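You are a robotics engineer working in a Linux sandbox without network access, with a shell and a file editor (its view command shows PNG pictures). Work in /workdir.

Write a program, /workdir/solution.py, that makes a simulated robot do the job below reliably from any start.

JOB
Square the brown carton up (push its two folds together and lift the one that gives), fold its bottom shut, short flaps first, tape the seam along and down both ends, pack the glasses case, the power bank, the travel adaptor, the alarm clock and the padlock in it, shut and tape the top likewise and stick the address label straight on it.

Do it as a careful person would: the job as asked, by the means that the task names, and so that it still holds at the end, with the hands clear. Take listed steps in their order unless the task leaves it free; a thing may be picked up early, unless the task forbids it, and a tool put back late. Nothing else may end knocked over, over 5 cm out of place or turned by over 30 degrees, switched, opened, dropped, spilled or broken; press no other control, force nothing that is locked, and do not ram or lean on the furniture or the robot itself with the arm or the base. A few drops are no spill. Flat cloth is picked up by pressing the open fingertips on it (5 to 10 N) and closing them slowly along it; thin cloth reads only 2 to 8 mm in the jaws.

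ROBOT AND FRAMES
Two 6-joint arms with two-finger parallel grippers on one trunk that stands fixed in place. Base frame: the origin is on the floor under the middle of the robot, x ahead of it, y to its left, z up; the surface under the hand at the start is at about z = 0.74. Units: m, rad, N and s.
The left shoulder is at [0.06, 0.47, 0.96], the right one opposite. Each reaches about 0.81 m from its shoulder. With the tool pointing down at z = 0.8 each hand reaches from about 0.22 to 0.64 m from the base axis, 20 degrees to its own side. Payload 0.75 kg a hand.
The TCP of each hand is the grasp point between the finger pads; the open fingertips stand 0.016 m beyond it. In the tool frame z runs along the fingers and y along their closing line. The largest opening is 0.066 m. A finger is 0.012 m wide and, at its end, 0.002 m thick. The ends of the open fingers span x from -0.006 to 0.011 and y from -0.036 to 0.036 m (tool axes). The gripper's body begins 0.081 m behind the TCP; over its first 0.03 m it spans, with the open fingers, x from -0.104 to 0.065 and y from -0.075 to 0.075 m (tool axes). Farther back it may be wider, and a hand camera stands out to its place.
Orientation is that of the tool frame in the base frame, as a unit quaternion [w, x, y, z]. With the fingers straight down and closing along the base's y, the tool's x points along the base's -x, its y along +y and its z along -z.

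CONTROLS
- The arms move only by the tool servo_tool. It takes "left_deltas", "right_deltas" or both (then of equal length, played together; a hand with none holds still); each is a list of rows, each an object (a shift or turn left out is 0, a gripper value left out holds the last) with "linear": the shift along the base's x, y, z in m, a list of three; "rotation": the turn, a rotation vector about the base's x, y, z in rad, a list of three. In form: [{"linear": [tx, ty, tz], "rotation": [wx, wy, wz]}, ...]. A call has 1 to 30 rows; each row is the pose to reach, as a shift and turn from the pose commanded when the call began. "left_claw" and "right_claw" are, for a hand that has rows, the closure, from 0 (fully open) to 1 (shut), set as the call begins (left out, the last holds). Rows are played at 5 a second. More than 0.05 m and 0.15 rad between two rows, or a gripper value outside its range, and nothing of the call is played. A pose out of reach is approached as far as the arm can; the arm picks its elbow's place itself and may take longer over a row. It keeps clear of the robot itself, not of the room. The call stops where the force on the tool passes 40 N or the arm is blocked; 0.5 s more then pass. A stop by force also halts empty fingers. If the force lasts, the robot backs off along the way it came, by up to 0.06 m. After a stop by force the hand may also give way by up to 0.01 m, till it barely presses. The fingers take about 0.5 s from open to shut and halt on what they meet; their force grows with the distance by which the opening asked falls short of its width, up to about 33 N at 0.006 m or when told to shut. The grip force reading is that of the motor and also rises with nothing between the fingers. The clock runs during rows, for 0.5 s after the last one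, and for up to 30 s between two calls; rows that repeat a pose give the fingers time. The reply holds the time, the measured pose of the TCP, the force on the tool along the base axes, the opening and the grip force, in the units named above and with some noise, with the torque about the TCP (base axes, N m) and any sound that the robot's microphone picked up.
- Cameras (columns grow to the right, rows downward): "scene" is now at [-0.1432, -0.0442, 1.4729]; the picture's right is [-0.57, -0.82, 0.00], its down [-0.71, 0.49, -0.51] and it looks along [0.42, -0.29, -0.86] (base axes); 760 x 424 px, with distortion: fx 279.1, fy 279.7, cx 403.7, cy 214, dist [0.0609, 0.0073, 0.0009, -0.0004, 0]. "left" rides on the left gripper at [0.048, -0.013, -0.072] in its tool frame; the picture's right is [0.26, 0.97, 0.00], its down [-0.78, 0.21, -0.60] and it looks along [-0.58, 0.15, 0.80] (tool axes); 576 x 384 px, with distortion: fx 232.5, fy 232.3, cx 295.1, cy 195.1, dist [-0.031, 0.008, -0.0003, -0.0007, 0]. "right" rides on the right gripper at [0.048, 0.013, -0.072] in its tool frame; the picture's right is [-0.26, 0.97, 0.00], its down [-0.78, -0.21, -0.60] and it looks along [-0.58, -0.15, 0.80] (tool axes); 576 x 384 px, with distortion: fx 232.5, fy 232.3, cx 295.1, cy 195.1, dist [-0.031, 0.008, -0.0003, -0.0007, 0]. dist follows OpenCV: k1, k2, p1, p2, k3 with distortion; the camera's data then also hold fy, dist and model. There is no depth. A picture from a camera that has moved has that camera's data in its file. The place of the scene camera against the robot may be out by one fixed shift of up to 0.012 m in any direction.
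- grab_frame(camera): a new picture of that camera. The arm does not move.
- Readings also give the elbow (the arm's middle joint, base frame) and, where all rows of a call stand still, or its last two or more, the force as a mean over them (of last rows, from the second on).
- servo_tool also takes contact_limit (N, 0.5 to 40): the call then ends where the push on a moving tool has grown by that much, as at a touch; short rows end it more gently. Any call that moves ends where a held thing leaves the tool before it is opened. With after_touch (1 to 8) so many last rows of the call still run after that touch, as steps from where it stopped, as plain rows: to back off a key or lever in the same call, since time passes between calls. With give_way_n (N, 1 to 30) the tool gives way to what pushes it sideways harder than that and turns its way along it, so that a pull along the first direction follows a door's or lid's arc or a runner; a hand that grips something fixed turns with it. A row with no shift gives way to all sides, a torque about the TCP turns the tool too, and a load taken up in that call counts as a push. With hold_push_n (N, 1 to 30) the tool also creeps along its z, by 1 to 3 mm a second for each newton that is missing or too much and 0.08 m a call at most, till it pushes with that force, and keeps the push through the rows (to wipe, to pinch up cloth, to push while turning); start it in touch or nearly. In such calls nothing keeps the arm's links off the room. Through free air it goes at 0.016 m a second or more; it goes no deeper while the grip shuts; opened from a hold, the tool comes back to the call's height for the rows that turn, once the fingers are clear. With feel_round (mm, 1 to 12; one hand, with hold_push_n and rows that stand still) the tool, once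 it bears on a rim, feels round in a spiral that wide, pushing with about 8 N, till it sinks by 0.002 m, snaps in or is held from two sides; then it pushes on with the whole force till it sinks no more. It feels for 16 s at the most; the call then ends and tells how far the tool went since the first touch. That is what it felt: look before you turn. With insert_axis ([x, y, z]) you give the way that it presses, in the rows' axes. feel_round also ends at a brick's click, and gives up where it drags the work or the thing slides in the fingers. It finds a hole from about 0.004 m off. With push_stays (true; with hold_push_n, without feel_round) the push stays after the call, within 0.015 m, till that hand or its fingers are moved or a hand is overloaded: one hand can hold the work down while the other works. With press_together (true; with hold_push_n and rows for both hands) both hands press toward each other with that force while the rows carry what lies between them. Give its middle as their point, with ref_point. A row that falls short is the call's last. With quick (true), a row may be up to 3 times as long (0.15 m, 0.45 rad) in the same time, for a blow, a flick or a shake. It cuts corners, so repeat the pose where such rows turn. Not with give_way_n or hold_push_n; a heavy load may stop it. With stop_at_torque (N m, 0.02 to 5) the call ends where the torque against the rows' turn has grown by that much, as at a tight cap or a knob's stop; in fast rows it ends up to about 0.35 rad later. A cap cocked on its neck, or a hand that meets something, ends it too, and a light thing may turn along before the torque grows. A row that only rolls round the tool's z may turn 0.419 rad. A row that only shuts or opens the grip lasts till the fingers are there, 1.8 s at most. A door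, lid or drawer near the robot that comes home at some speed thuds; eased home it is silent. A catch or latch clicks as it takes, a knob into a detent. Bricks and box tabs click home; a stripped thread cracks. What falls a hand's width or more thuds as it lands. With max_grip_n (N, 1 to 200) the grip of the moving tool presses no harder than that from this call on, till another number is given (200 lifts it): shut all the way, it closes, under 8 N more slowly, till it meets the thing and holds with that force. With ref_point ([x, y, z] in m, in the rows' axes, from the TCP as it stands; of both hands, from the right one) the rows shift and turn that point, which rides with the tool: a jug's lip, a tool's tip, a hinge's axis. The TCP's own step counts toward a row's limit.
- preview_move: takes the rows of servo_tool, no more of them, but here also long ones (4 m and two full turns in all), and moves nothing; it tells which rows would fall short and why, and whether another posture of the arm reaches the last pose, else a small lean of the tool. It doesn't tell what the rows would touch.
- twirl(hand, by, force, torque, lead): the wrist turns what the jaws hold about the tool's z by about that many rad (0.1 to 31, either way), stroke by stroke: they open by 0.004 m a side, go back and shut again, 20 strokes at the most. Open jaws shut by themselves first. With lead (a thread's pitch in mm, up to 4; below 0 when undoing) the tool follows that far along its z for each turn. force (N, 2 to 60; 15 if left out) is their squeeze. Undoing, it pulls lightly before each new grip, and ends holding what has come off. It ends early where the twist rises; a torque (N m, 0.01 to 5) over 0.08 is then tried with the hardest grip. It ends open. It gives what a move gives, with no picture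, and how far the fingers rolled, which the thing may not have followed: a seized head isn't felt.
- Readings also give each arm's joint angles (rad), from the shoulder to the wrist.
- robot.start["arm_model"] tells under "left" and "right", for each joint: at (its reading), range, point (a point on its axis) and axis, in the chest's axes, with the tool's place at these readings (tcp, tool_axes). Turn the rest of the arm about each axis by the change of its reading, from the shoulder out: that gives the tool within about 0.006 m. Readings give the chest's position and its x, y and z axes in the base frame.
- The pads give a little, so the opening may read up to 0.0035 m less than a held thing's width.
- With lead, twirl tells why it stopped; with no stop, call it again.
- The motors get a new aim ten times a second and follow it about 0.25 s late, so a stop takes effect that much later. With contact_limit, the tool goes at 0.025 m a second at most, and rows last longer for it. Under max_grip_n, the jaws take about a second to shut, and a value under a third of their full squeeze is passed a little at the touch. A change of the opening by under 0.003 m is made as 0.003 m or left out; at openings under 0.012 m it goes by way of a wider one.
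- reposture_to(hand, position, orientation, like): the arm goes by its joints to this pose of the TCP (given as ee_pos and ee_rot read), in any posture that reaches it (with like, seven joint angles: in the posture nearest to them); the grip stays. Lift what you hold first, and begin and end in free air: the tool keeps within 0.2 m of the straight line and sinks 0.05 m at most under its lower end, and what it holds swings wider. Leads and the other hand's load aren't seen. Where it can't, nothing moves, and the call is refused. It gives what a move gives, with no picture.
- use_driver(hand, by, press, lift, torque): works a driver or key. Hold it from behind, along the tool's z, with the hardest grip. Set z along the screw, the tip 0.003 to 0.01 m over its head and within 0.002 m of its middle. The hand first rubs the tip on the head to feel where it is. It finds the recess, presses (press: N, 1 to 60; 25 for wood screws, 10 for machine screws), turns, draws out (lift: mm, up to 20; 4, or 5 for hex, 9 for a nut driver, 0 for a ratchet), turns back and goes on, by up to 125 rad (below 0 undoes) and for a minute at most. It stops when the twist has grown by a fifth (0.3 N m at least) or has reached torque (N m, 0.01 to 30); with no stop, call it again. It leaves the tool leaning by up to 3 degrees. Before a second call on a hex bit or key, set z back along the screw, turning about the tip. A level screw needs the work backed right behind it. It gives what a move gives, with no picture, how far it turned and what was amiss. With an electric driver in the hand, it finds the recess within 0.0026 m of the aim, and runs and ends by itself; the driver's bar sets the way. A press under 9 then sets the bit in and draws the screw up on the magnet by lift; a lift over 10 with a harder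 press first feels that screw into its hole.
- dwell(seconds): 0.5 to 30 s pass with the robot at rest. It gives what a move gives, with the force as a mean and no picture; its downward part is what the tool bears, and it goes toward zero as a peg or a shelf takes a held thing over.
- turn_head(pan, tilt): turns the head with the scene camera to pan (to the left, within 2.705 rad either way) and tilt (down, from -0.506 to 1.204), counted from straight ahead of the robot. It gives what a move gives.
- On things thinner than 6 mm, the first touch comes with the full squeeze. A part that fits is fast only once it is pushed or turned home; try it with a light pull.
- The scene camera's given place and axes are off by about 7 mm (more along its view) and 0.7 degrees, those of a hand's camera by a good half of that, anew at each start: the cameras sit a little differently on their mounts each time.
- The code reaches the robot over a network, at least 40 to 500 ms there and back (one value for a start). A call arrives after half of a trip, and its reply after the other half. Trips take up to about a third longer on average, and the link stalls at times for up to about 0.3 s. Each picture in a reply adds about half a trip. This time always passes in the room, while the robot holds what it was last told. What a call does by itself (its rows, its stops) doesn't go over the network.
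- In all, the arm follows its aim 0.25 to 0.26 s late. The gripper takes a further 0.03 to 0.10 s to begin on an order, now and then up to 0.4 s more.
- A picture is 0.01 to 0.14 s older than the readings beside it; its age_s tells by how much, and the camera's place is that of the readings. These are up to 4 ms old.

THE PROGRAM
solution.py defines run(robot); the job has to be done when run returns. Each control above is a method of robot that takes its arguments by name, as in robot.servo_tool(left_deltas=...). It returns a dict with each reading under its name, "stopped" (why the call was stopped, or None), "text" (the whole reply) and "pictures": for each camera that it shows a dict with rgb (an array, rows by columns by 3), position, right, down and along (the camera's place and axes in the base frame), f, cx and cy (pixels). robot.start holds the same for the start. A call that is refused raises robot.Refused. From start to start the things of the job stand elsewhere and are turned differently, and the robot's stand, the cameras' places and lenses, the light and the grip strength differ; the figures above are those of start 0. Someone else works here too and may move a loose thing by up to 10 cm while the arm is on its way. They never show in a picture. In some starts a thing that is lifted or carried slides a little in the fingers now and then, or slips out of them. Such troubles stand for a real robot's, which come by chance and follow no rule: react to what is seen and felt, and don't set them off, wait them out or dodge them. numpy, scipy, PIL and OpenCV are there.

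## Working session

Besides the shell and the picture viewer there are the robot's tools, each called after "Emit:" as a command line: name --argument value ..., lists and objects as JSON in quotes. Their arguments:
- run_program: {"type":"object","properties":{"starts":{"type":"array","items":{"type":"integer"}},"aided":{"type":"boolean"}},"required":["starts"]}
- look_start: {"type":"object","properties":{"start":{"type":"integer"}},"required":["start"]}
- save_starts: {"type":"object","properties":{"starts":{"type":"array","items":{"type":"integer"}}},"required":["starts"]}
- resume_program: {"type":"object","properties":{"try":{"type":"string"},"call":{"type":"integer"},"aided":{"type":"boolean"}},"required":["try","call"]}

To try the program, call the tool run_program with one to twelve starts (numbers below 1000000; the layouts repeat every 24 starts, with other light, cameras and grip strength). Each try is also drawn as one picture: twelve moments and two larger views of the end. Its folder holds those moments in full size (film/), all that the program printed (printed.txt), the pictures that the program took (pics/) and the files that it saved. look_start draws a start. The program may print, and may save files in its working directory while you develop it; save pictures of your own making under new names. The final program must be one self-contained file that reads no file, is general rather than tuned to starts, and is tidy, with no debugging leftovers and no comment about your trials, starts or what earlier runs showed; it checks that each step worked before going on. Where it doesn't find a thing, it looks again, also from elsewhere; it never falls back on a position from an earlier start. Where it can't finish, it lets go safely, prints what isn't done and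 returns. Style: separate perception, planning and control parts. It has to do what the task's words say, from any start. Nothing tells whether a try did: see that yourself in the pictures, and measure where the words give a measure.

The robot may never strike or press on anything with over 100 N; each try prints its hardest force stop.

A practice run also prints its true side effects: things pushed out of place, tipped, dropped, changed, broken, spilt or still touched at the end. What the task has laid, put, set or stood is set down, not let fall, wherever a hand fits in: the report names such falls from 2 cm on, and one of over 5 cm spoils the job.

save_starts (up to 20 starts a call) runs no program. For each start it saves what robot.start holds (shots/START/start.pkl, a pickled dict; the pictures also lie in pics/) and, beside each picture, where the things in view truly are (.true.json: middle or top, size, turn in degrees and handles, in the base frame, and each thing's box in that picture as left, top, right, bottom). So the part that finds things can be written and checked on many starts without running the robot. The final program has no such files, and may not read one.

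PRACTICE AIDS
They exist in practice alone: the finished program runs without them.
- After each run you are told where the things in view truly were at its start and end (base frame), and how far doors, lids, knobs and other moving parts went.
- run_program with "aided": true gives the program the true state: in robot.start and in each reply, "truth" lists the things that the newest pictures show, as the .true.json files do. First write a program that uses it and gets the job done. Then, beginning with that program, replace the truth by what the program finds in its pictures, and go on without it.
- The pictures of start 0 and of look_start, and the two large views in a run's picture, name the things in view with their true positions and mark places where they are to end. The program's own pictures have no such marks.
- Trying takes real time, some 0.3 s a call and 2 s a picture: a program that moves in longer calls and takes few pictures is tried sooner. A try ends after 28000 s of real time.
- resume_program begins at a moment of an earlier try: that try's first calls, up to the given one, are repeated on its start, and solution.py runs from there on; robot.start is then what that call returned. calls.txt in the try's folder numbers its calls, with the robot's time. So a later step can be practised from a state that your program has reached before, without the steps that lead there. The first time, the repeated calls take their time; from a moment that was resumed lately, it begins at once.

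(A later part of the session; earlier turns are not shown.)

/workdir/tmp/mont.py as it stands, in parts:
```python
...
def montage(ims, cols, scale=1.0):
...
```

```bash
cd /workdir; cat > dev/lib.py <<'E'
import numpy as np, pickle, os, time, json, cv2
from scipy.spatial.transform import Rotation as Rot
np.set_printoptions(precision=4,suppress=True,linewidth=160)
A=lambda *v: np.array(v,float)
def unit(v): v=np.asarray(v,float); return v/np.linalg.norm(v)
def rv(v): return Rot.from_rotvec(v).as_matrix()
def Rx(a): return rv([a,0,0])
def Ry(a): return rv([0,a,0])
def Rz(a): return rv([0,0,a])
def logR(R): return Rot.from_matrix(R).as_rotvec()
def q_of(R):
    x,y,z,w=Rot.from_matrix(R).as_quat(); return [float(w),float(x),float(y),float(z)]
def R_of(q): return Rot.from_quat([q[1],q[2],q[3],q[0]]).as_matrix()
def frame(z,yhint):
    z=unit(z); y=np.array(yhint,float); y=unit(y-z*(y@z))
    return np.column_stack([np.cross(y,z),y,z])
def framex(z,xhint):
    z=unit(z); x=np.array(xhint,float); x=unit(x-z*(x@z))
    return np.column_stack([x,np.cross(z,x),z])
D=np.radians
SH={'left':A(0.06,0.47,0.96),'right':A(0.06,-0.47,0.96)}
SG={'left':A(-1,1,1,-1,1,-1),'right':A(1,1,1,1,1,1)}
LO=A(-3.05433,-1.81514,0.03491,-3.05433,-1.8326,-3.05433); HI=A(3.05433,1.22173,3.10669,3.05433,2.19911,3.05433)
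LT=0.1997
def fk(h,q,full=False):
    q=np.asarray(q)*SG[h]
    R1=Rz(q[0]); R2=R1@Ry(q[1]); e=SH[h]+R2@A(0.0596,0,0.3); R3=R2@Ry(q[2]); w=e+R3@A(0,0,0.3)
    R4=R3@Rz(q[3]); R5=R4@Ry(q[4]); R=R5@Rz(q[5]); p=w+R@A(0,0,LT)
    if full: return p,R,e,w,[R1,R2,R3,R4,R5]
    return p,R
def ik(h,p,R):
    "all in-range solutions"
    w=p-R[:,2]*LT-SH[h]; q0=np.arctan2(w[1],w[0]); r=np.hypot(w[0],w[1]); d=np.hypot(r,w[2])
    L1=np.hypot(0.0596,0.3); a=np.arctan2(0.0596,0.3)
    c=(d*d-L1*L1-0.09)/(2*L1*0.3)
    if abs(c)>1: return []
    b=np.arccos(c); q2=b+a; q1=np.arctan2(r,w[2])-np.arctan2(0.3*np.sin(b),L1+0.3*np.cos(b))-a
    M=(Rz(q0)@Ry(q1+q2)).T@R
    out=[]
    for s in (1,-1):
        q4=s*np.arccos(np.clip(M[2,2],-1,1)); q3=np.arctan2(s*M[1,2],s*M[0,2]); q5=np.arctan2(s*M[2,1],-s*M[2,0])
        q=A(q0,q1,q2,q3,q4,q5)*SG[h]
        if np.all(q>LO) and np.all(q<HI): out.append(q)
    return out
def q7(q): return [float(x) for x in (q[0],q[1],0,q[2],q[3],q[4],q[5])]
def q6(q): return A(q[0],q[1],q[3],q[4],q[5],q[6])
class Hand: pass
class Bot:
    def __init__(s,robot,state=None):
        s.r=robot; s.h={k:Hand() for k in SH}; s.n=0; s.truth={}; s.log=[]; s.clock=0; s.vars={}
        if state: s.load(state)
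        else:
            s.take(robot.start)
            for k,h in s.h.items(): h.cp,h.cR=h.p.copy(),h.R.copy()
    def load(s,state):
        d=pickle.load(open(state,'rb')); s.n=d['n']; s.truth=d['truth']; s.vars=d['vars']; s.clock=d['clock']
        for k in SH: s.h[k].__dict__.update(d[k])
    def save(s):
        os.makedirs('st',exist_ok=True)
        pickle.dump({'n':s.n,'truth':s.truth,'vars':s.vars,'clock':s.clock,**{k:s.h[k].__dict__ for k in SH}},open(f'st/{s.n}.pkl','wb'))
    def take(s,r):
        for t in r.get('truth',[]): s.truth[t['name']]=dict(t,n=s.n)
        s.last=r
        if 'left_ee_pos' not in r: return
        s.clock=r['clock']
        for k,h in s.h.items():
            h.q=q6(r[k+'_joint angles']); h.p=A(*r[k+'_ee_pos']); h.R=R_of(r[k+'_ee_rot']); h.f=A(*r[k+'_wrist_force']); h.t=A(*r[k+'_ft_torque'])
            h.open=r[k+'_opening']; h.grip=r[k+'_gripper_force']
    def call(s,name,**kw):
        s.n+=1
        try: r=getattr(s.r,name)(**kw)
        except s.r.Refused as e:
            print('REFUSED',name,e); s.save(); raise
        s.take(r); return r
    def show(s,hs,tag=''):
        for k in hs:
            h=s.h[k]; print(f'[{s.n} t={s.clock}] {tag} {k[0]} p={h.p} err={(h.p-h.cp)*1000} rerr={np.degrees(logR(h.R@h.cR.T)).round(1)} f={h.f} t={h.t} op={h.open} g={h.grip}'+(f' STOP {s.last["stopped"]}' if s.last.get('stopped') else ''))
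        for l in s.last['text'].split('\n'):
            if not l.startswith(('clock','left_','right_','chest','head','left joints','right joints')): print('   >>',l)
    def jump(s,k,p,R,like=None):
        p=A(*p); kw={}
        sol=ik(k,p,R)
        if like is None and sol: like=min(sol,key=lambda q:np.abs(q-s.h[k].q).sum())
        if like is not None: kw['like']=q7(like)
        r=s.call('reposture_to',hand=k,position=p.tolist(),orientation=q_of(R),**kw)
        s.h[k].cp,s.h[k].cR=p,R; s.show([k],'jump'); s.save(); return r
    def rows(s,paths,claw={},quiet=False,**kw):
        "paths: hand -> list of poses (one per row)"
        n=max(len(v) for v in paths.values())
        for i in range(0,n,30):
            a=dict(kw)
            for k,v in paths.items():
                h=s.h[k]; v=(v+[v[-1]]*(n-len(v)))[i:i+30]
                a[k+'_deltas']=[{'linear':(p-h.cp).tolist(),'rotation':logR(R@h.cR.T).tolist()} for p,R in v]
                if k in claw and i==0: a[k+'_claw']=float(claw[k])
                h.np_,h.nR=v[-1]
            r=s.call('servo_tool',**a)
            for k in paths:
                h=s.h[k]
                if r['stopped']: h.cp,h.cR=h.p.copy(),h.R.copy()
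                else: h.cp,h.cR=A(*h.np_),h.nR
            if not quiet or r['stopped']: s.show(paths,'rows')
            s.save()
            if r['stopped']: break
        return r
    def move(s,left=None,right=None,v=0.15,w=0.6,claw={},**kw):
        "each hand: a pose or list of way poses; (p,None) keeps the turn"
        W={k:(x if isinstance(x,list) else [x]) for k,x in (('left',left),('right',right)) if x is not None}
        m=max(len(x) for x in W.values()); cur={k:(s.h[k].cp,s.h[k].cR) for k in W}
        dense={k:[cur[k]] for k in W}; T=[0]
        for j in range(m):
            t=1e-4
            for k in W:
                p,R=W[k][min(j,len(W[k])-1)]; p0,R0=dense[k][-1]
                p=p0 if p is None else A(*p); R=R0 if R is None else R
                dense[k].append((p,R)); t=max(t,np.linalg.norm(p-p0)/v,np.linalg.norm(logR(R@R0.T))/w)
            T.append(T[-1]+t)
        n=max(1,int(np.ceil(T[-1]/0.2))); paths={k:[] for k in W}
        for t in np.linspace(0,T[-1],n+1)[1:]:
            j=min(np.searchsorted(T,t),m); f=(t-T[j-1])/(T[j]-T[j-1])
            for k in W:
                (p0,R0),(p1,R1)=dense[k][j-1],dense[k][j]
                paths[k].append((p0+f*(p1-p0),rv(f*logR(R1@R0.T))@R0))
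        return s.rows(paths,claw,**kw)
    def grip(s,k,c,n=3,**kw):
        h=s.h[k]; return s.rows({k:[(h.cp,h.cR)]*n},{k:c},**kw)
    def pic(s,c,tag=None):
        r=s.call('grab_frame',camera=c); s.save(); p=r['pictures'][c]
        os.makedirs('my',exist_ok=True)
        name=f'my/{s.n:03d}_{c}'+(f'_{tag}' if tag else '')
        cv2.imwrite(name+'.png',p['rgb'][:,:,::-1]); pickle.dump({'pic':p,'truth':r.get('truth'),'hands':{k:dict(s.h[k].__dict__) for k in SH}},open(name+'.pkl','wb'))
        return p
    def head(s,pan,tilt):
        s.call('turn_head',pan=pan,tilt=tilt); s.save()
    def wait(s,t):
        s.call('dwell',seconds=t); s.save()
    def carton(s,only=None):
        out=[]
        for n,t in s.truth.items():
            if t['n']!=s.n: continue
            if 'now' in t: out.append(f"{n.replace('brown carton ','').replace(' flap','').replace(' wall','')}={t['now']:.0f}")
            elif n.startswith('brown') or 'tape' in n or (only and only in n): print('   ',{k:v for k,v in t.items() if k not in('n','box','size')})
        print('    ',', '.join(sorted(out)))
E
cat > dev/view.py <<'E'
import sys,glob,os,cv2
sys.path.insert(0,'/workdir/tmp'); from mont import *
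# view.py run [cols] [scale] [filter...]
def last(): return sorted(glob.glob('/workdir/runs/*'),key=os.path.getmtime)[-1]
run=sys.argv[1]; run=last() if run=='last' else glob.glob(f'/workdir/runs/{run}*')[0]
cols=int(sys.argv[2]); sc=float(sys.argv[3]); flt=sys.argv[4:]
crop=None
if flt and flt[0].startswith('c:'): crop=list(map(int,flt[0][2:].split(','))); flt=flt[1:]
ims=[]
for f in sorted(glob.glob(run+'/my/*.png')):
    b=os.path.basename(f)
    if flt and not any(x in b for x in flt): continue
    i=cv2.imread(f)
    if 'scene' in b:
        if crop: i=i[crop[1]:crop[3],crop[0]:crop[2]]; i=cv2.resize(i,None,fx=576/i.shape[1],fy=576/i.shape[1],interpolation=cv2.INTER_CUBIC)
    else: i=cv2.rotate(i,cv2.ROTATE_180)
    i=i.copy(); cv2.putText(i,b[:-4],(4,16),0,0.55,(0,0,255),2); ims.append(i)
cv2.imwrite('/workdir/tmp/v.png',montage(ims,cols,sc)); print(run,len(ims))
E
cat > solution.py <<'E'
import sys; sys.path.insert(0,'/workdir/dev')
from lib import *
CP={'left':A(0.048,-0.013,-0.072),'right':A(0.048,0.013,-0.072)}
def run(robot):
    b=Bot(robot); t0=time.time()
    def look(k,tgt,z,xh,dist,tag):
        R=framex(z,xh); d=R@unit([-0.40,-0.13,0.9]); p=A(*tgt)-d*dist-R@CP[k]
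        try: b.jump(k,p,R); b.pic(k,tag)
        except robot.Refused: pass
    b.grip('right',1)
    card=[0.735,-0.29,0.85]
    b.jump('right',[0.60,-0.29,0.97],frame([0.4,0,-1],[0,1,0])); b.pic('right')
    b.grip('right',0)
    b.jump('right',[0.62,-0.29,0.95],frame([0.3,0,-1],[0,1,0])); b.pic('right')
    b.jump('right',[0.55,-0.55,0.92],frame([0,0,-1],[0,1,0]))
    tip=[0.59,-0.715,0.77]
    look('right',tip,[0,0,-1],[-1,0,0],0.17,'a')
    look('right',tip,[0,-0.5,-1],[0,1,0],0.16,'b')
    look('right',tip,[0.3,-0.8,-1],[0,1,0],0.15,'c')
    b.jump('right',[0.55,-0.7,0.92],frame([0,0,-1],[0,1,0]))
    look('right',tip,[0,0.1,-1],[0,-1,0],0.16,'d')
    b.jump('right',[0.5,-0.7,0.92],frame([0,0,-1],[0,1,0]))
    look('right',[0.4,-0.74,0.77],[0,-0.4,-1],[0,1,0],0.2,'e')
    look('right',[0.4,-0.74,0.77],[0,0.3,-1],[0,-1,0],0.2,'f')
    b.jump('right',[0.45,-0.72,0.98],frame([-0.6,0,-1],[0,1,0])); b.pic('right','top')
    b.carton()
    print(time.time()-t0)
E
```

```text
(no output)
```

Emit:
run_program --starts '[15]' --aided true

```text
start 15: the program ran to its end; ended at 29 s after 23 calls; force stops 0; side effects: none; picture: runs/004_start15/film.png
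truly, at the start (base frame, m): brown carton middle [0.447, -0.295, 0.742], turned -90.0 degrees; glasses case middle [0.387, 0.062, 0.757], turned -2.0 degrees; brown carton inside top [0.405, -0.295, 0.841], turned -90.0 degrees; power bank middle [0.436, -0.023, 0.751], turned -166.0 degrees; travel adaptor middle [0.398, 0.157, 0.759], turned -98.0 degrees; alarm clock middle [0.437, -0.108, 0.752], turned -95.0 degrees; padlock middle [0.608, -0.148, 0.749], turned 90.0 degrees; address label middle [0.58, 0.017, 0.815], turned -90.0 degrees; label feeder middle [0.598, 0.017, 0.777], turned -90.0 degrees; brown carton left bottom flap middle [0.353, -0.267, 0.749], turned to 0.0 degrees (shut 90.0, open 0.0); brown carton back bottom flap middle [0.349, -0.49, 0.752], turned to 0.0 degrees (shut 90.0, open 0.0); brown carton back wall middle [0.447, -0.49, 0.752], turned to 178.0 degrees (shut 90.0, open 0.0); brown carton left wall middle [0.447, -0.267, 0.749], turned to 2.0 degrees (shut 90.0, open 0.0); brown carton front bottom flap middle [0.349, -0.295, 0.742], turned to 0.0 degrees (shut 90.0, open 0.0); brown carton back top flap middle [0.544, -0.49, 0.752], turned to 0.0 degrees (shut 90.0, open 0.0); brown carton left top flap middle [0.541, -0.267, 0.749], turned to 0.0 degrees (shut 90.0, open 0.0)
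truly, at the end (base frame, m): brown carton middle [0.447, -0.295, 0.742], turned -90.0 degrees; glasses case middle [0.387, 0.062, 0.757], turned -2.0 degrees; brown carton inside top [0.405, -0.295, 0.841], turned -90.0 degrees; power bank middle [0.436, -0.023, 0.751], turned -166.0 degrees; travel adaptor middle [0.398, 0.157, 0.759], turned -98.0 degrees; alarm clock middle [0.437, -0.108, 0.752], turned -95.0 degrees; padlock middle [0.608, -0.148, 0.749], turned 90.0 degrees; address label middle [0.58, 0.017, 0.815], turned -90.0 degrees; red tape gun middle [0.442, -0.741, 0.769], turned 0.0 degrees; brown carton right wall middle [0.447, -0.518, 0.745], turned to 2.0 degrees (shut 90.0, open 0.0); label feeder middle [0.598, 0.017, 0.777], turned -90.0 degrees; brown carton right top flap middle [0.541, -0.518, 0.745], turned to -0.0 degrees (shut 90.0, open 0.0); brown carton back wall middle [0.447, -0.49, 0.752], turned to 178.0 degrees (shut 90.0, open 0.0); brown carton right bottom flap middle [0.353, -0.518, 0.745], turned to -0.0 degrees (shut 90.0, open 0.0); brown carton back top flap middle [0.544, -0.49, 0.752], turned to 0.0 degrees (shut 90.0, open 0.0); brown carton back bottom flap middle [0.349, -0.49, 0.752], turned to 0.0 degrees (shut 90.0, open 0.0)
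truly, parts that move: brown carton left bottom flap turns from 90 (shut) to 0 (open) degrees: 0 at the start, 0 to 0 on the way, 0 at the end; brown carton back bottom flap turns from 90 (shut) to 0 (open) degrees: 0 at the start, 0 to 0 on the way, 0 at the end; brown carton back wall turns from 90 (shut) to 0 (open) degrees: 178 at the start, 178 to 178 on the way, 178 at the end; brown carton left wall turns from 90 (shut) to 0 (open) degrees: 2 at the start, 2 to 2 on the way, 2 at the end; brown carton front bottom flap turns from 90 (shut) to 0 (open) degrees: 0 at the start, 0 to 0 on the way, 0 at the end; brown carton back top flap turns from 90 (shut) to 0 (open) degrees: 0 at the start, 0 to 0 on the way, 0 at the end; brown carton left top flap turns from 90 (shut) to 0 (open) degrees: 0 at the start, 0 to 0 on the way, 0 at the end; brown carton front top flap turns from 90 (shut) to 0 (open) degrees: 0 at the start, 0 to 0 on the way, 0 at the end
rr=[0.  0.1 0. ] rerr=[0. 0. 0.] f=[4.  1.7 3.1] t=[-0.15  0.28 -0.03] op=0.0 g=25.1
[2 t=3.2] jump r p=[ 0.5953 -0.2922  0.9606] err=[-4.7 -2.2 -9.4] rerr=[-0.6  1.8  0.1] f=[-11.7  -5.3  -1.6] t=[ 0.    0.32 -0.02] op=0.0 g=25.1
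[4 t=5.0] rows r p=[ 0.598  -0.292   0.9615] err=[-2.  -2.  -8.5] rerr=[-0.6  1.  -0.1] f=[-9.5 -4.1 -2.2] t=[ 0.   -0.23  0.05] op=0.0659 g=0.0
[5 t=6.1] jump r p=[ 0.6168 -0.2904  0.9407] err=[-3.2 -0.4 -9.3] rerr=[-0.6  1.  -0.1] f=[-15.6  -5.1  -3. ] t=[ 0.02 -0.27  0.05] op=0.0659 g=0.1
[7 t=7.7] jump r p=[ 0.5492 -0.5522  0.9024] err=[ -0.8  -2.2 -17.6] rerr=[-0.1  1.8 -0.6] f=[15.9 -3.  -2.5] t=[-0.14 -0.28  0.03] op=0.0659 g=0.1
[8 t=9.0] jump r p=[ 0.5637 -0.7075  0.8434] err=[-5.8502 -1.7462 -8.6121] rerr=[ 0.2  1.  -0.8] f=[-15.3   7.2  -0.4] t=[-0.13 -0.27 -0.01] op=0.0659 g=0.0
[10 t=11.5] jump r p=[ 0.5934 -0.6676  0.8144] err=[ -4.5376   0.0851 -13.506 ] rerr=[ 0.6  1.5 -0.2] f=[ 7.7 -1.8  0.9] t=[ 0.09  0.19 -0.12] op=0.0659 g=0.1
[12 t=13.0] jump r p=[ 0.5797 -0.6618  0.795 ] err=[ -4.243    4.4982 -18.2596] rerr=[0.5 2.  0.1] f=[13.9 -1.2 -4.9] t=[-0.01  0.24 -0.32] op=0.0659 g=0.0
[14 t=16.0] jump r p=[ 0.5471 -0.698   0.9047] err=[ -2.9   2.  -15.3] rerr=[0.5 1.6 0.1] f=[-8.5  3.2 -3.6] t=[-0.26 -0.26  0.  ] op=0.0659 g=0.2
[15 t=18.0] jump r p=[ 0.5792 -0.7364  0.8337] err=[-2.8624  2.2009 -7.2563] rerr=[0.1 1.1 0.1] f=[-21.8  12.    2.2] t=[-0.26 -0.19 -0.04] op=0.0659 g=0.1
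[17 t=20.2] jump r p=[ 0.4985 -0.701   0.9041] err=[ -1.5  -1.  -15.9] rerr=[0.9 1.5 0. ] f=[14.5 -8.1 -0.8] t=[ 0.21  0.24 -0.02] op=0.0659 g=0.1
[18 t=22.6] jump r p=[ 0.4094 -0.6685  0.8479] err=[ -3.772   0.745 -11.4  ] rerr=[ 0.9  1.8 -0. ] f=[10.4 -3.9 -4.3] t=[ 0.1   0.27 -0.17] op=0.0659 g=0.1
[20 t=26.6] jump r p=[ 0.3851 -0.7992  0.8586] err=[-1.728   3.333  -6.6385] rerr=[0.5 0.8 0.3] f=[-7.   9.9 -0.4] t=[-0.31 -0.12 -0.04] op=0.0659 g=0.1
[22 t=29.0] jump r p=[ 0.449  -0.7192  0.9733] err=[-1.   0.8 -6.7] rerr=[0.6 0.7 0.2] f=[-18.5   8.7  -3.6] t=[ 0.   -0.35  0.14] op=0.0659 g=0.0
    {'name': 'brown carton', 'centre': [0.447, -0.295, 0.742], 'yaw': -90.0, 'tilt': 0, 'foot_top_z': [0.74, 0.743]}
    {'name': 'brown carton inside', 'top': [0.405, -0.295, 0.841], 'yaw': -90.0}
    {'name': 'red tape gun', 'centre': [0.442, -0.741, 0.769], 'yaw': 0.0, 'tilt': 0, 'foot_top_z': [0.74, 0.798], 'handles': [[0.349, -0.759, 0.769]]}
     back bottom=0, back top=0, back=178, right bottom=-0, right top=-0, right=2
22.508002281188965
```

```bash
cd /workdir; python3 dev/view.py last 3 1.1
```

```text
/workdir/runs/004_start15 9
```

View /workdir/tmp/v.png

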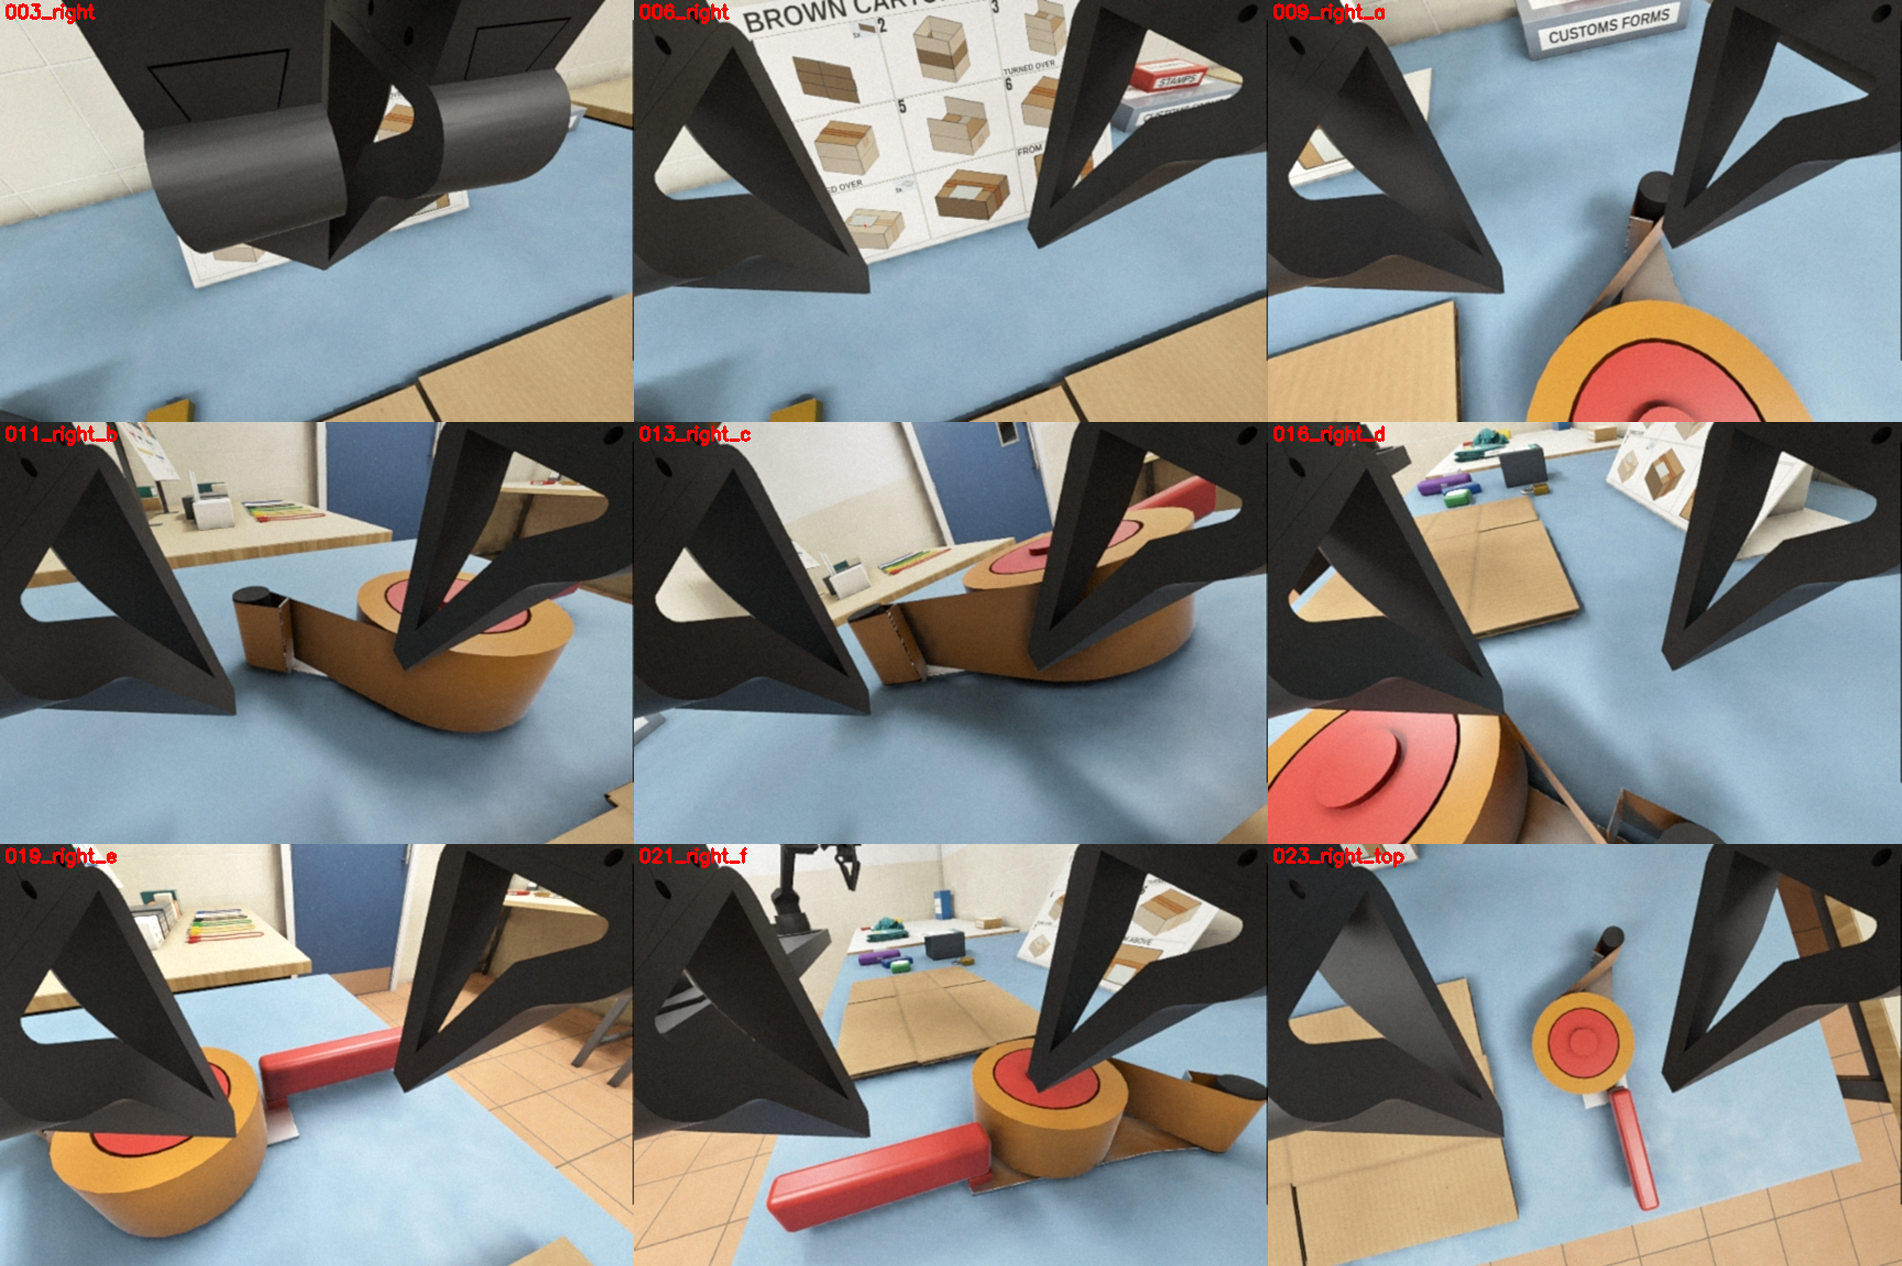

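```bash
cd /workdir; cat > solution.py <<'E'
import sys; sys.path.insert(0,'/workdir/dev')
from lib import *
def run(robot):
    b=Bot(robot); t0=time.time()
    b.jump('left',[0.35,0.12,1.06],framex([0,-1,-0.75],[0,0.6,-1]))
    b.jump('right',[0.40,-0.13,1.02],frame([0,0,-1],[0,1,0])); b.pic('left','side')
    b.grip('right',1); b.pic('left','side')
    b.jump('right',[0.40,-0.13,1.02],frame([0,0,-1],[1,0,0])); b.pic('left','front')
    b.grip('right',0); b.pic('left','front')
    b.jump('right',[0.40,-0.13,1.02],frame([0,0,-1],[-1,0,0])); b.pic('left','back')
    b.grip('right',1); b.pic('left','back')
E
```

```text
(no output)
```

Emit:
run_program --starts '[15]' --aided true

```text
start 15: the program ran to its end; ended at 16 s after 13 calls; force stops 0; side effects: none; picture: runs/005_start15/film.png
truly, at the start (base frame, m): brown carton middle [0.447, -0.295, 0.742], turned -90.0 degrees; glasses case middle [0.387, 0.062, 0.757], turned -2.0 degrees; brown carton inside top [0.405, -0.295, 0.841], turned -90.0 degrees; power bank middle [0.436, -0.023, 0.751], turned -166.0 degrees; travel adaptor middle [0.398, 0.157, 0.759], turned -98.0 degrees; alarm clock middle [0.437, -0.108, 0.752], turned -95.0 degrees; padlock middle [0.608, -0.148, 0.749], turned 90.0 degrees; address label middle [0.58, 0.017, 0.815], turned -90.0 degrees; label feeder middle [0.598, 0.017, 0.777], turned -90.0 degrees; brown carton left bottom flap middle [0.353, -0.267, 0.749], turned to 0.0 degrees (shut 90.0, open 0.0); brown carton back bottom flap middle [0.349, -0.49, 0.752], turned to 0.0 degrees (shut 90.0, open 0.0); brown carton back wall middle [0.447, -0.49, 0.752], turned to 178.0 degrees (shut 90.0, open 0.0); brown carton left wall middle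 [0.447, -0.267, 0.749], turned to 2.0 degrees (shut 90.0, open 0.0); brown carton front bottom flap middle [0.349, -0.295, 0.742], turned to 0.0 degrees (shut 90.0, open 0.0); brown carton back top flap middle [0.544, -0.49, 0.752], turned to 0.0 degrees (shut 90.0, open 0.0); brown carton left top flap middle [0.541, -0.267, 0.749], turned to 0.0 degrees (shut 90.0, open 0.0)
truly, at the end (base frame, m): brown carton middle [0.447, -0.295, 0.742], turned -90.0 degrees; glasses case middle [0.387, 0.062, 0.757], turned -2.0 degrees; brown carton inside top [0.405, -0.295, 0.841], turned -90.0 degrees; power bank middle [0.436, -0.023, 0.751], turned -166.0 degrees; travel adaptor middle [0.398, 0.157, 0.759], turned -98.0 degrees; alarm clock middle [0.437, -0.108, 0.752], turned -95.0 degrees; padlock middle [0.608, -0.148, 0.749], turned 90.0 degrees; address label middle [0.58, 0.017, 0.815], turned -90.0 degrees; brown carton left bottom flap middle [0.353, -0.267, 0.749], turned to 0.0 degrees (shut 90.0, open 0.0); brown carton left wall middle [0.447, -0.267, 0.749], turned to 2.0 degrees (shut 90.0, open 0.0); brown carton front bottom flap middle [0.349, -0.295, 0.742], turned to 0.0 degrees (shut 90.0, open 0.0); brown carton left top flap middle [0.541, -0.267, 0.749], turned to 0.0 degrees (shut 90.0, open 0.0); brown carton front top flap middle [0.545, -0.295, 0.742], turned to 0.0 degrees (shut 90.0, open 0.0); label feeder middle [0.598, 0.017, 0.777], turned -90.0 degrees; brown carton back wall middle [0.447, -0.49, 0.752], turned to 178.0 degrees (shut 90.0, open 0.0); brown carton back bottom flap middle [0.349, -0.49, 0.752], turned to 0.0 degrees (shut 90.0, open 0.0)
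truly, parts that move: brown carton left bottom flap turns from 90 (shut) to 0 (open) degrees: 0 at the start, 0 to 0 on the way, 0 at the end; brown carton back bottom flap turns from 90 (shut) to 0 (open) degrees: 0 at the start, 0 to 0 on the way, 0 at the end; brown carton back wall turns from 90 (shut) to 0 (open) degrees: 178 at the start, 178 to 178 on the way, 178 at the end; brown carton left wall turns from 90 (shut) to 0 (open) degrees: 2 at the start, 2 to 2 on the way, 2 at the end; brown carton front bottom flap turns from 90 (shut) to 0 (open) degrees: 0 at the start, 0 to 0 on the way, 0 at the end; brown carton back top flap turns from 90 (shut) to 0 (open) degrees: 0 at the start, 0 to 0 on the way, 0 at the end; brown carton left top flap turns from 90 (shut) to 0 (open) degrees: 0 at the start, 0 to 0 on the way, 0 at the end; brown carton front top flap turns from 90 (shut) to 0 (open) degrees: 0 at the start, 0 to 0 on the way, 0 at the end
[1 t=2.6] jump l p=[0.3503 0.1188 1.047 ] err=[  0.3  -1.2 -13. ] rerr=[ 1.1  1.4 -0.4] f=[11.  -6.9  0.6] t=[ 0.11  0.11 -0.23] op=0.0659 g=0.2
[2 t=4.1] jump r p=[ 0.3968 -0.1315  1.0131] err=[-3.2 -1.5 -6.9] rerr=[-0.9  1.   0.3] f=[-8.1 -8.7 -2.4] t=[-0.22  0.24  0.01] op=0.0659 g=0.1
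[4 t=6.0] rows r p=[ 0.3984 -0.1305  1.0133] err=[-1.6 -0.5 -6.7] rerr=[-0.7  0.8  0. ] f=[0.5 0.5 1.3] t=[-0.14  0.27  0.03] op=0.0 g=25.1
[6 t=8.2] jump r p=[ 0.3989 -0.1305  1.0134] err=[-1.1 -0.5 -6.6] rerr=[-0.8  0.8  0.3] f=[ -9.4 -10.   -5.4] t=[ 0.25 -0.2  -0.01] op=0.0 g=25.3
[8 t=10.0] rows r p=[ 0.3986 -0.13    1.0134] err=[-1.4  0.  -6.6] rerr=[-0.6  0.9  0.2] f=[-0.6 -1.3  0.8] t=[-0.16  0.03 -0.01] op=0.0659 g=0.0
[10 t=13.4] jump r p=[ 0.3989 -0.1303  1.0131] err=[-1.1 -0.3 -6.9] rerr=[-0.6  0.8 -0.4] f=[-3.4 -3.9 -1.6] t=[-0.04 -0.07 -0.01] op=0.0659 g=0.0
[12 t=15.2] rows r p=[ 0.3992 -0.1301  1.0126] err=[-0.8 -0.1 -7.4] rerr=[-0.6  0.8 -0.2] f=[1.7 1.9 2.5] t=[-0.14 -0.03  0.03] op=0.0 g=25.7
```

```bash
cd /workdir; python3 dev/view.py last 3 1.1
```

```text
/workdir/runs/005_start15 6
```

View /workdir/tmp/v.png

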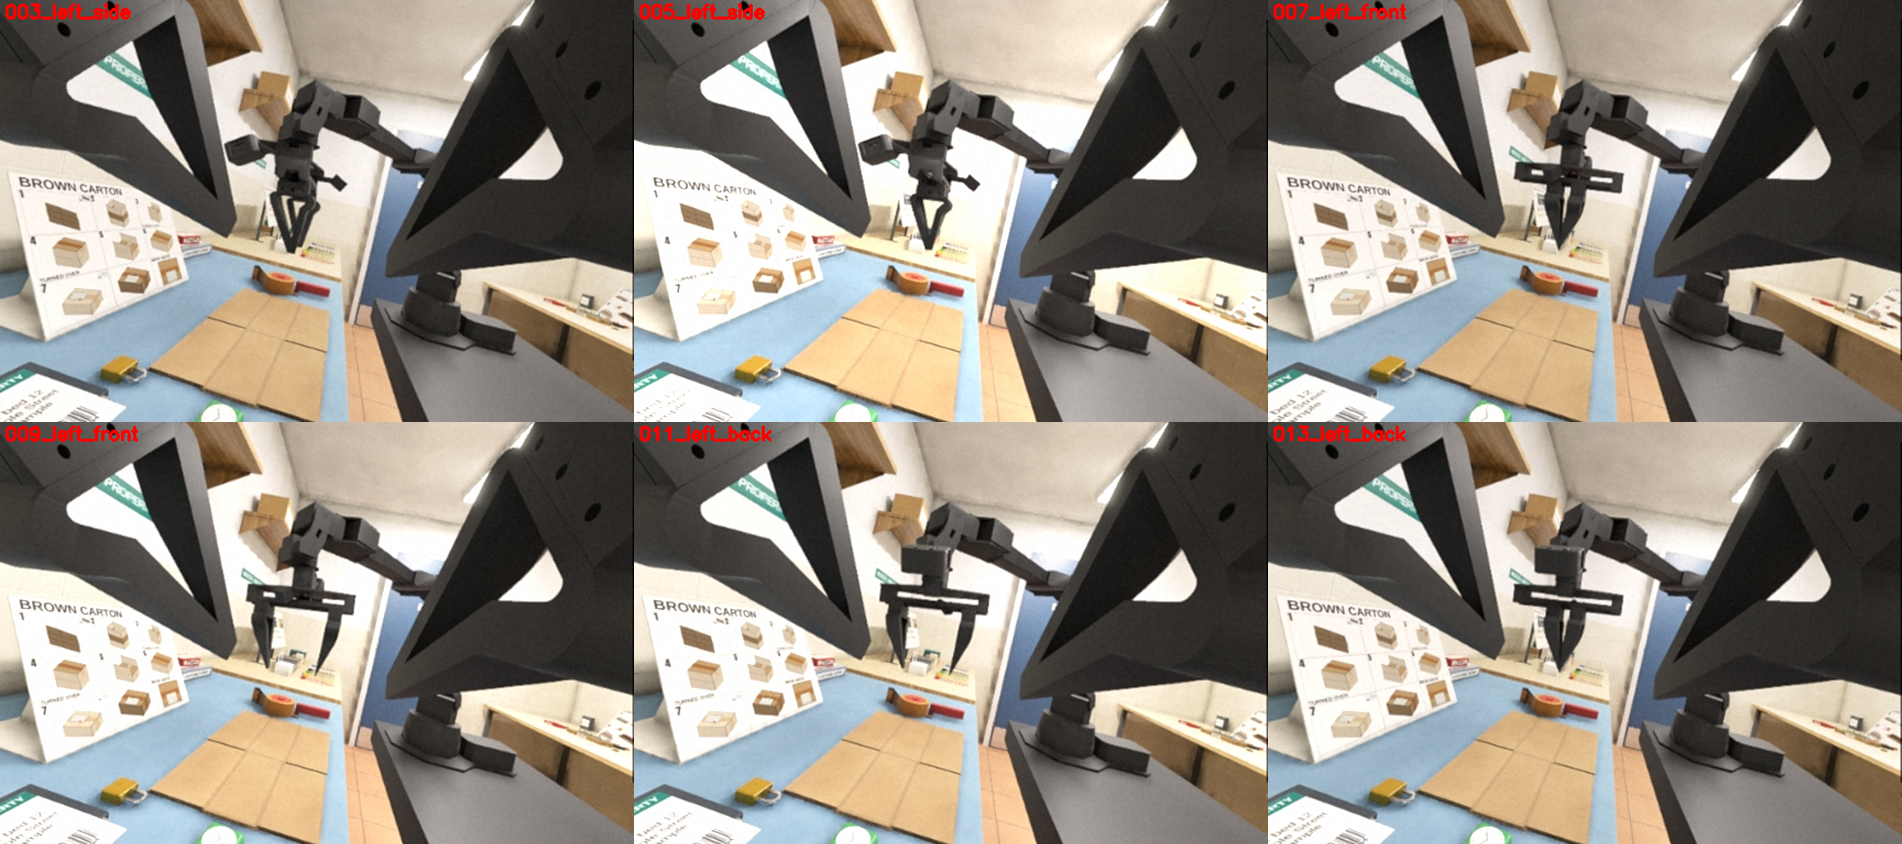

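```bash
cd /workdir; cat >> dev/lib.py <<'E'
def project(pic,P):
    P=np.atleast_2d(P)-pic['position']; x=P@pic['right']; y=P@pic['down']; z=P@pic['along']; x=x/z; y=y/z
    k1,k2,p1,p2,k3=pic['dist']; r2=x*x+y*y; g=1+k1*r2+k2*r2*r2+k3*r2**3
    return np.stack([pic['cx']+pic['f']*(x*g+2*p1*x*y+p2*(r2+2*x*x)),pic['cy']+pic['fy']*(y*g+p1*(r2+2*y*y)+2*p2*x*y)],1)
def rays(pic,uv):
    K=np.array([[pic['f'],0,pic['cx']],[0,pic['fy'],pic['cy']],[0,0,1]])
    n=cv2.undistortPoints(np.asarray(uv,float).reshape(-1,1,2),K,np.asarray(pic['dist'],float)).reshape(-1,2)
    return n[:,:1]*pic['right']+n[:,1:]*pic['down']+pic['along']
def onz(pic,uv,z):
    d=rays(pic,uv); return pic['position']+d*((z-pic['position'][2])/d[:,2])[:,None]
def planeview(pic,o,ex,ey,rx,ry,res=0.0005,grid=0.02):
    xs=np.arange(rx[0],rx[1],res); ys=np.arange(ry[0],ry[1],res); X,Y=np.meshgrid(xs,ys)
    uv=project(pic,o+X.reshape(-1,1)*ex+Y.reshape(-1,1)*ey).astype(np.float32).reshape(*X.shape,2)
    im=cv2.remap(np.ascontiguousarray(pic['rgb'][:,:,::-1]),uv[...,0],uv[...,1],cv2.INTER_CUBIC)
    if grid:
        g=im.copy()
        for v in np.arange(np.ceil(rx[0]/grid),rx[1]/grid)*grid:
            u=int(round((v-rx[0])/res)); cv2.line(g,(u,0),(u,im.shape[0]),(0,255,255),1); cv2.putText(im,f'{v*100:.0f}',(u+2,10),0,0.38,(0,0,255),1)
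        for v in np.arange(np.ceil(ry[0]/grid),ry[1]/grid)*grid:
            u=int(round((v-ry[0])/res)); cv2.line(g,(0,u),(im.shape[1],u),(0,255,255),1); cv2.putText(im,f'{v*100:.0f}',(0,u-2),0,0.38,(0,0,255),1)
        im=cv2.addWeighted(im,0.75,g,0.25,0)
    return im
E
python3 - <<'E'
import sys; sys.path[:0]=['dev','tmp']
from lib import *; from mont import *
ims=[]
for n,ax in [('005_left_side',0),('013_left_back',1),('011_left_back',1)]:
    d=pickle.load(open(f'runs/005_start15/my/{n}.pkl','rb')); h=d['hands']['right']; p=d['pic']
    p['rgb']=(255*(p['rgb']/255.)**0.6).astype(np.uint8)
    ims.append(planeview(p,h['p'],h['R'][:,ax],h['R'][:,2],(-0.13,0.11),(-0.26,0.05)))
cv2.imwrite('tmp/v.png',montage(ims,3))
E
```

```text
(no output)
```

View /workdir/tmp/v.png

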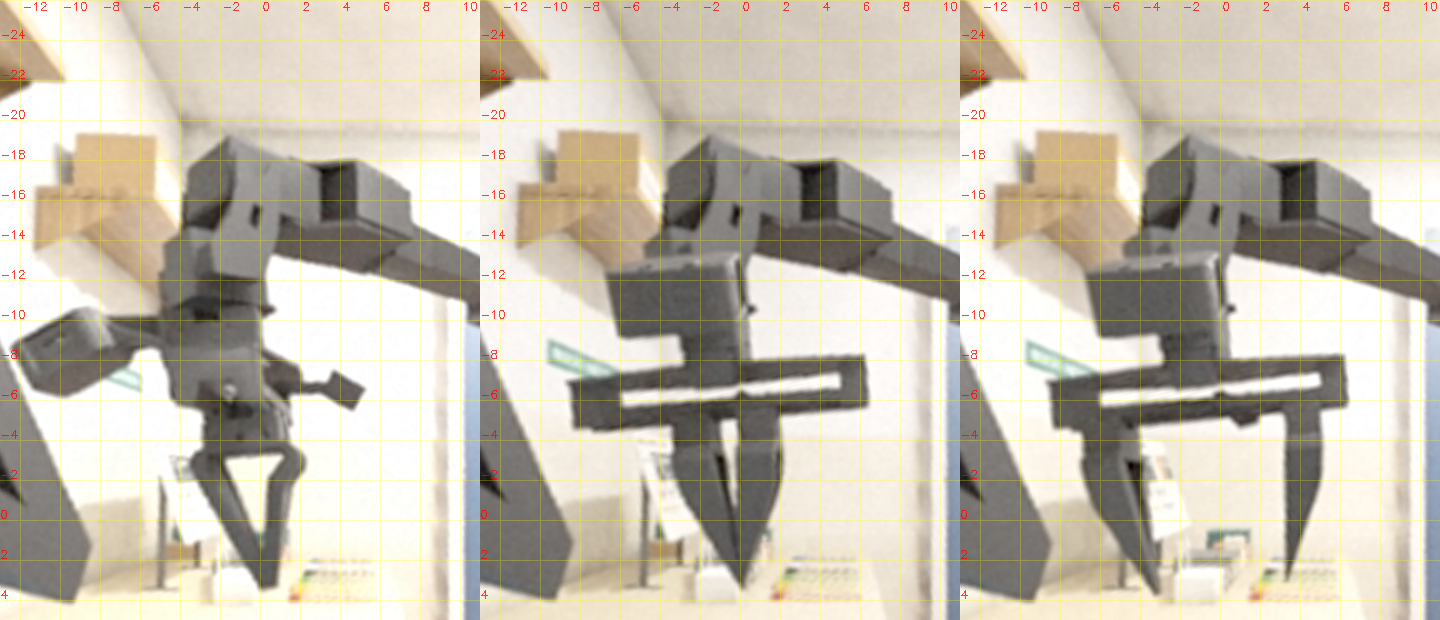

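```bash
cd /workdir
cat > solution.py <<'E'
import sys; sys.path.insert(0,'/workdir/dev')
from lib import *
def run(robot):
    sys.stdout=open('log.txt','w',buffering=1)
    b=Bot(robot); rng=np.random.default_rng(1)
    b.head(-0.25,0.95); b.pic('scene')
    c=A(*b.truth['brown carton inside']['top']); c=A(c[0]+0.04,c[1]-0.1,0.745)
    def poses(k,n):
        out=[]
        while len(out)<n:
            p=c+A(rng.uniform(-0.22,0.12),rng.uniform(-0.3,0.32),rng.uniform(0.14,0.40))
            if k=='left' and p[1]<-0.2 or k=='right' and p[1]>0.05: continue
            z=unit(A(rng.uniform(-0.7,0.9),rng.uniform(-0.9,0.9),-1)); a=rng.uniform(-1.6,1.6)
            R=framex(z,[-np.cos(a),-np.sin(a),0]); d=R@unit([-0.5,0,0.85])
            hit=p+d*(0.745-p[2])/d[2]
            s=[q for q in ik(k,p,R) if q[4]>0.2 and q[2]>0.35 and abs(q[3])<1.8 and abs(q[5])<2.8]
            if d[2]>-0.6 or not s or np.abs((hit-c)[:2]/A(0.12,0.2)).max()>1: continue
            out.append((p,R,s[0]))
        res=[]; q=b.h[k].q
        while out:
            i=np.argmin([np.abs(o[2]-q).sum() for o in out]); res.append(out.pop(i)); q=res[-1][2]
        return res
    b.jump('left',[0.35,0.4,1.05],frame([0,0,-1],[0,1,0]))
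    for k in ['right','left']:
        for p,R,q in poses(k,24):
            try: b.jump(k,p,R,q)
            except robot.Refused: continue
            b.pic(k)
        b.jump(k,[0.35,0.55 if k=='left' else -0.6,1.05],frame([0,0,-1],[0,1,0]))
    b.pic('scene')
    print('done')
E
```

```text
(no output)
```

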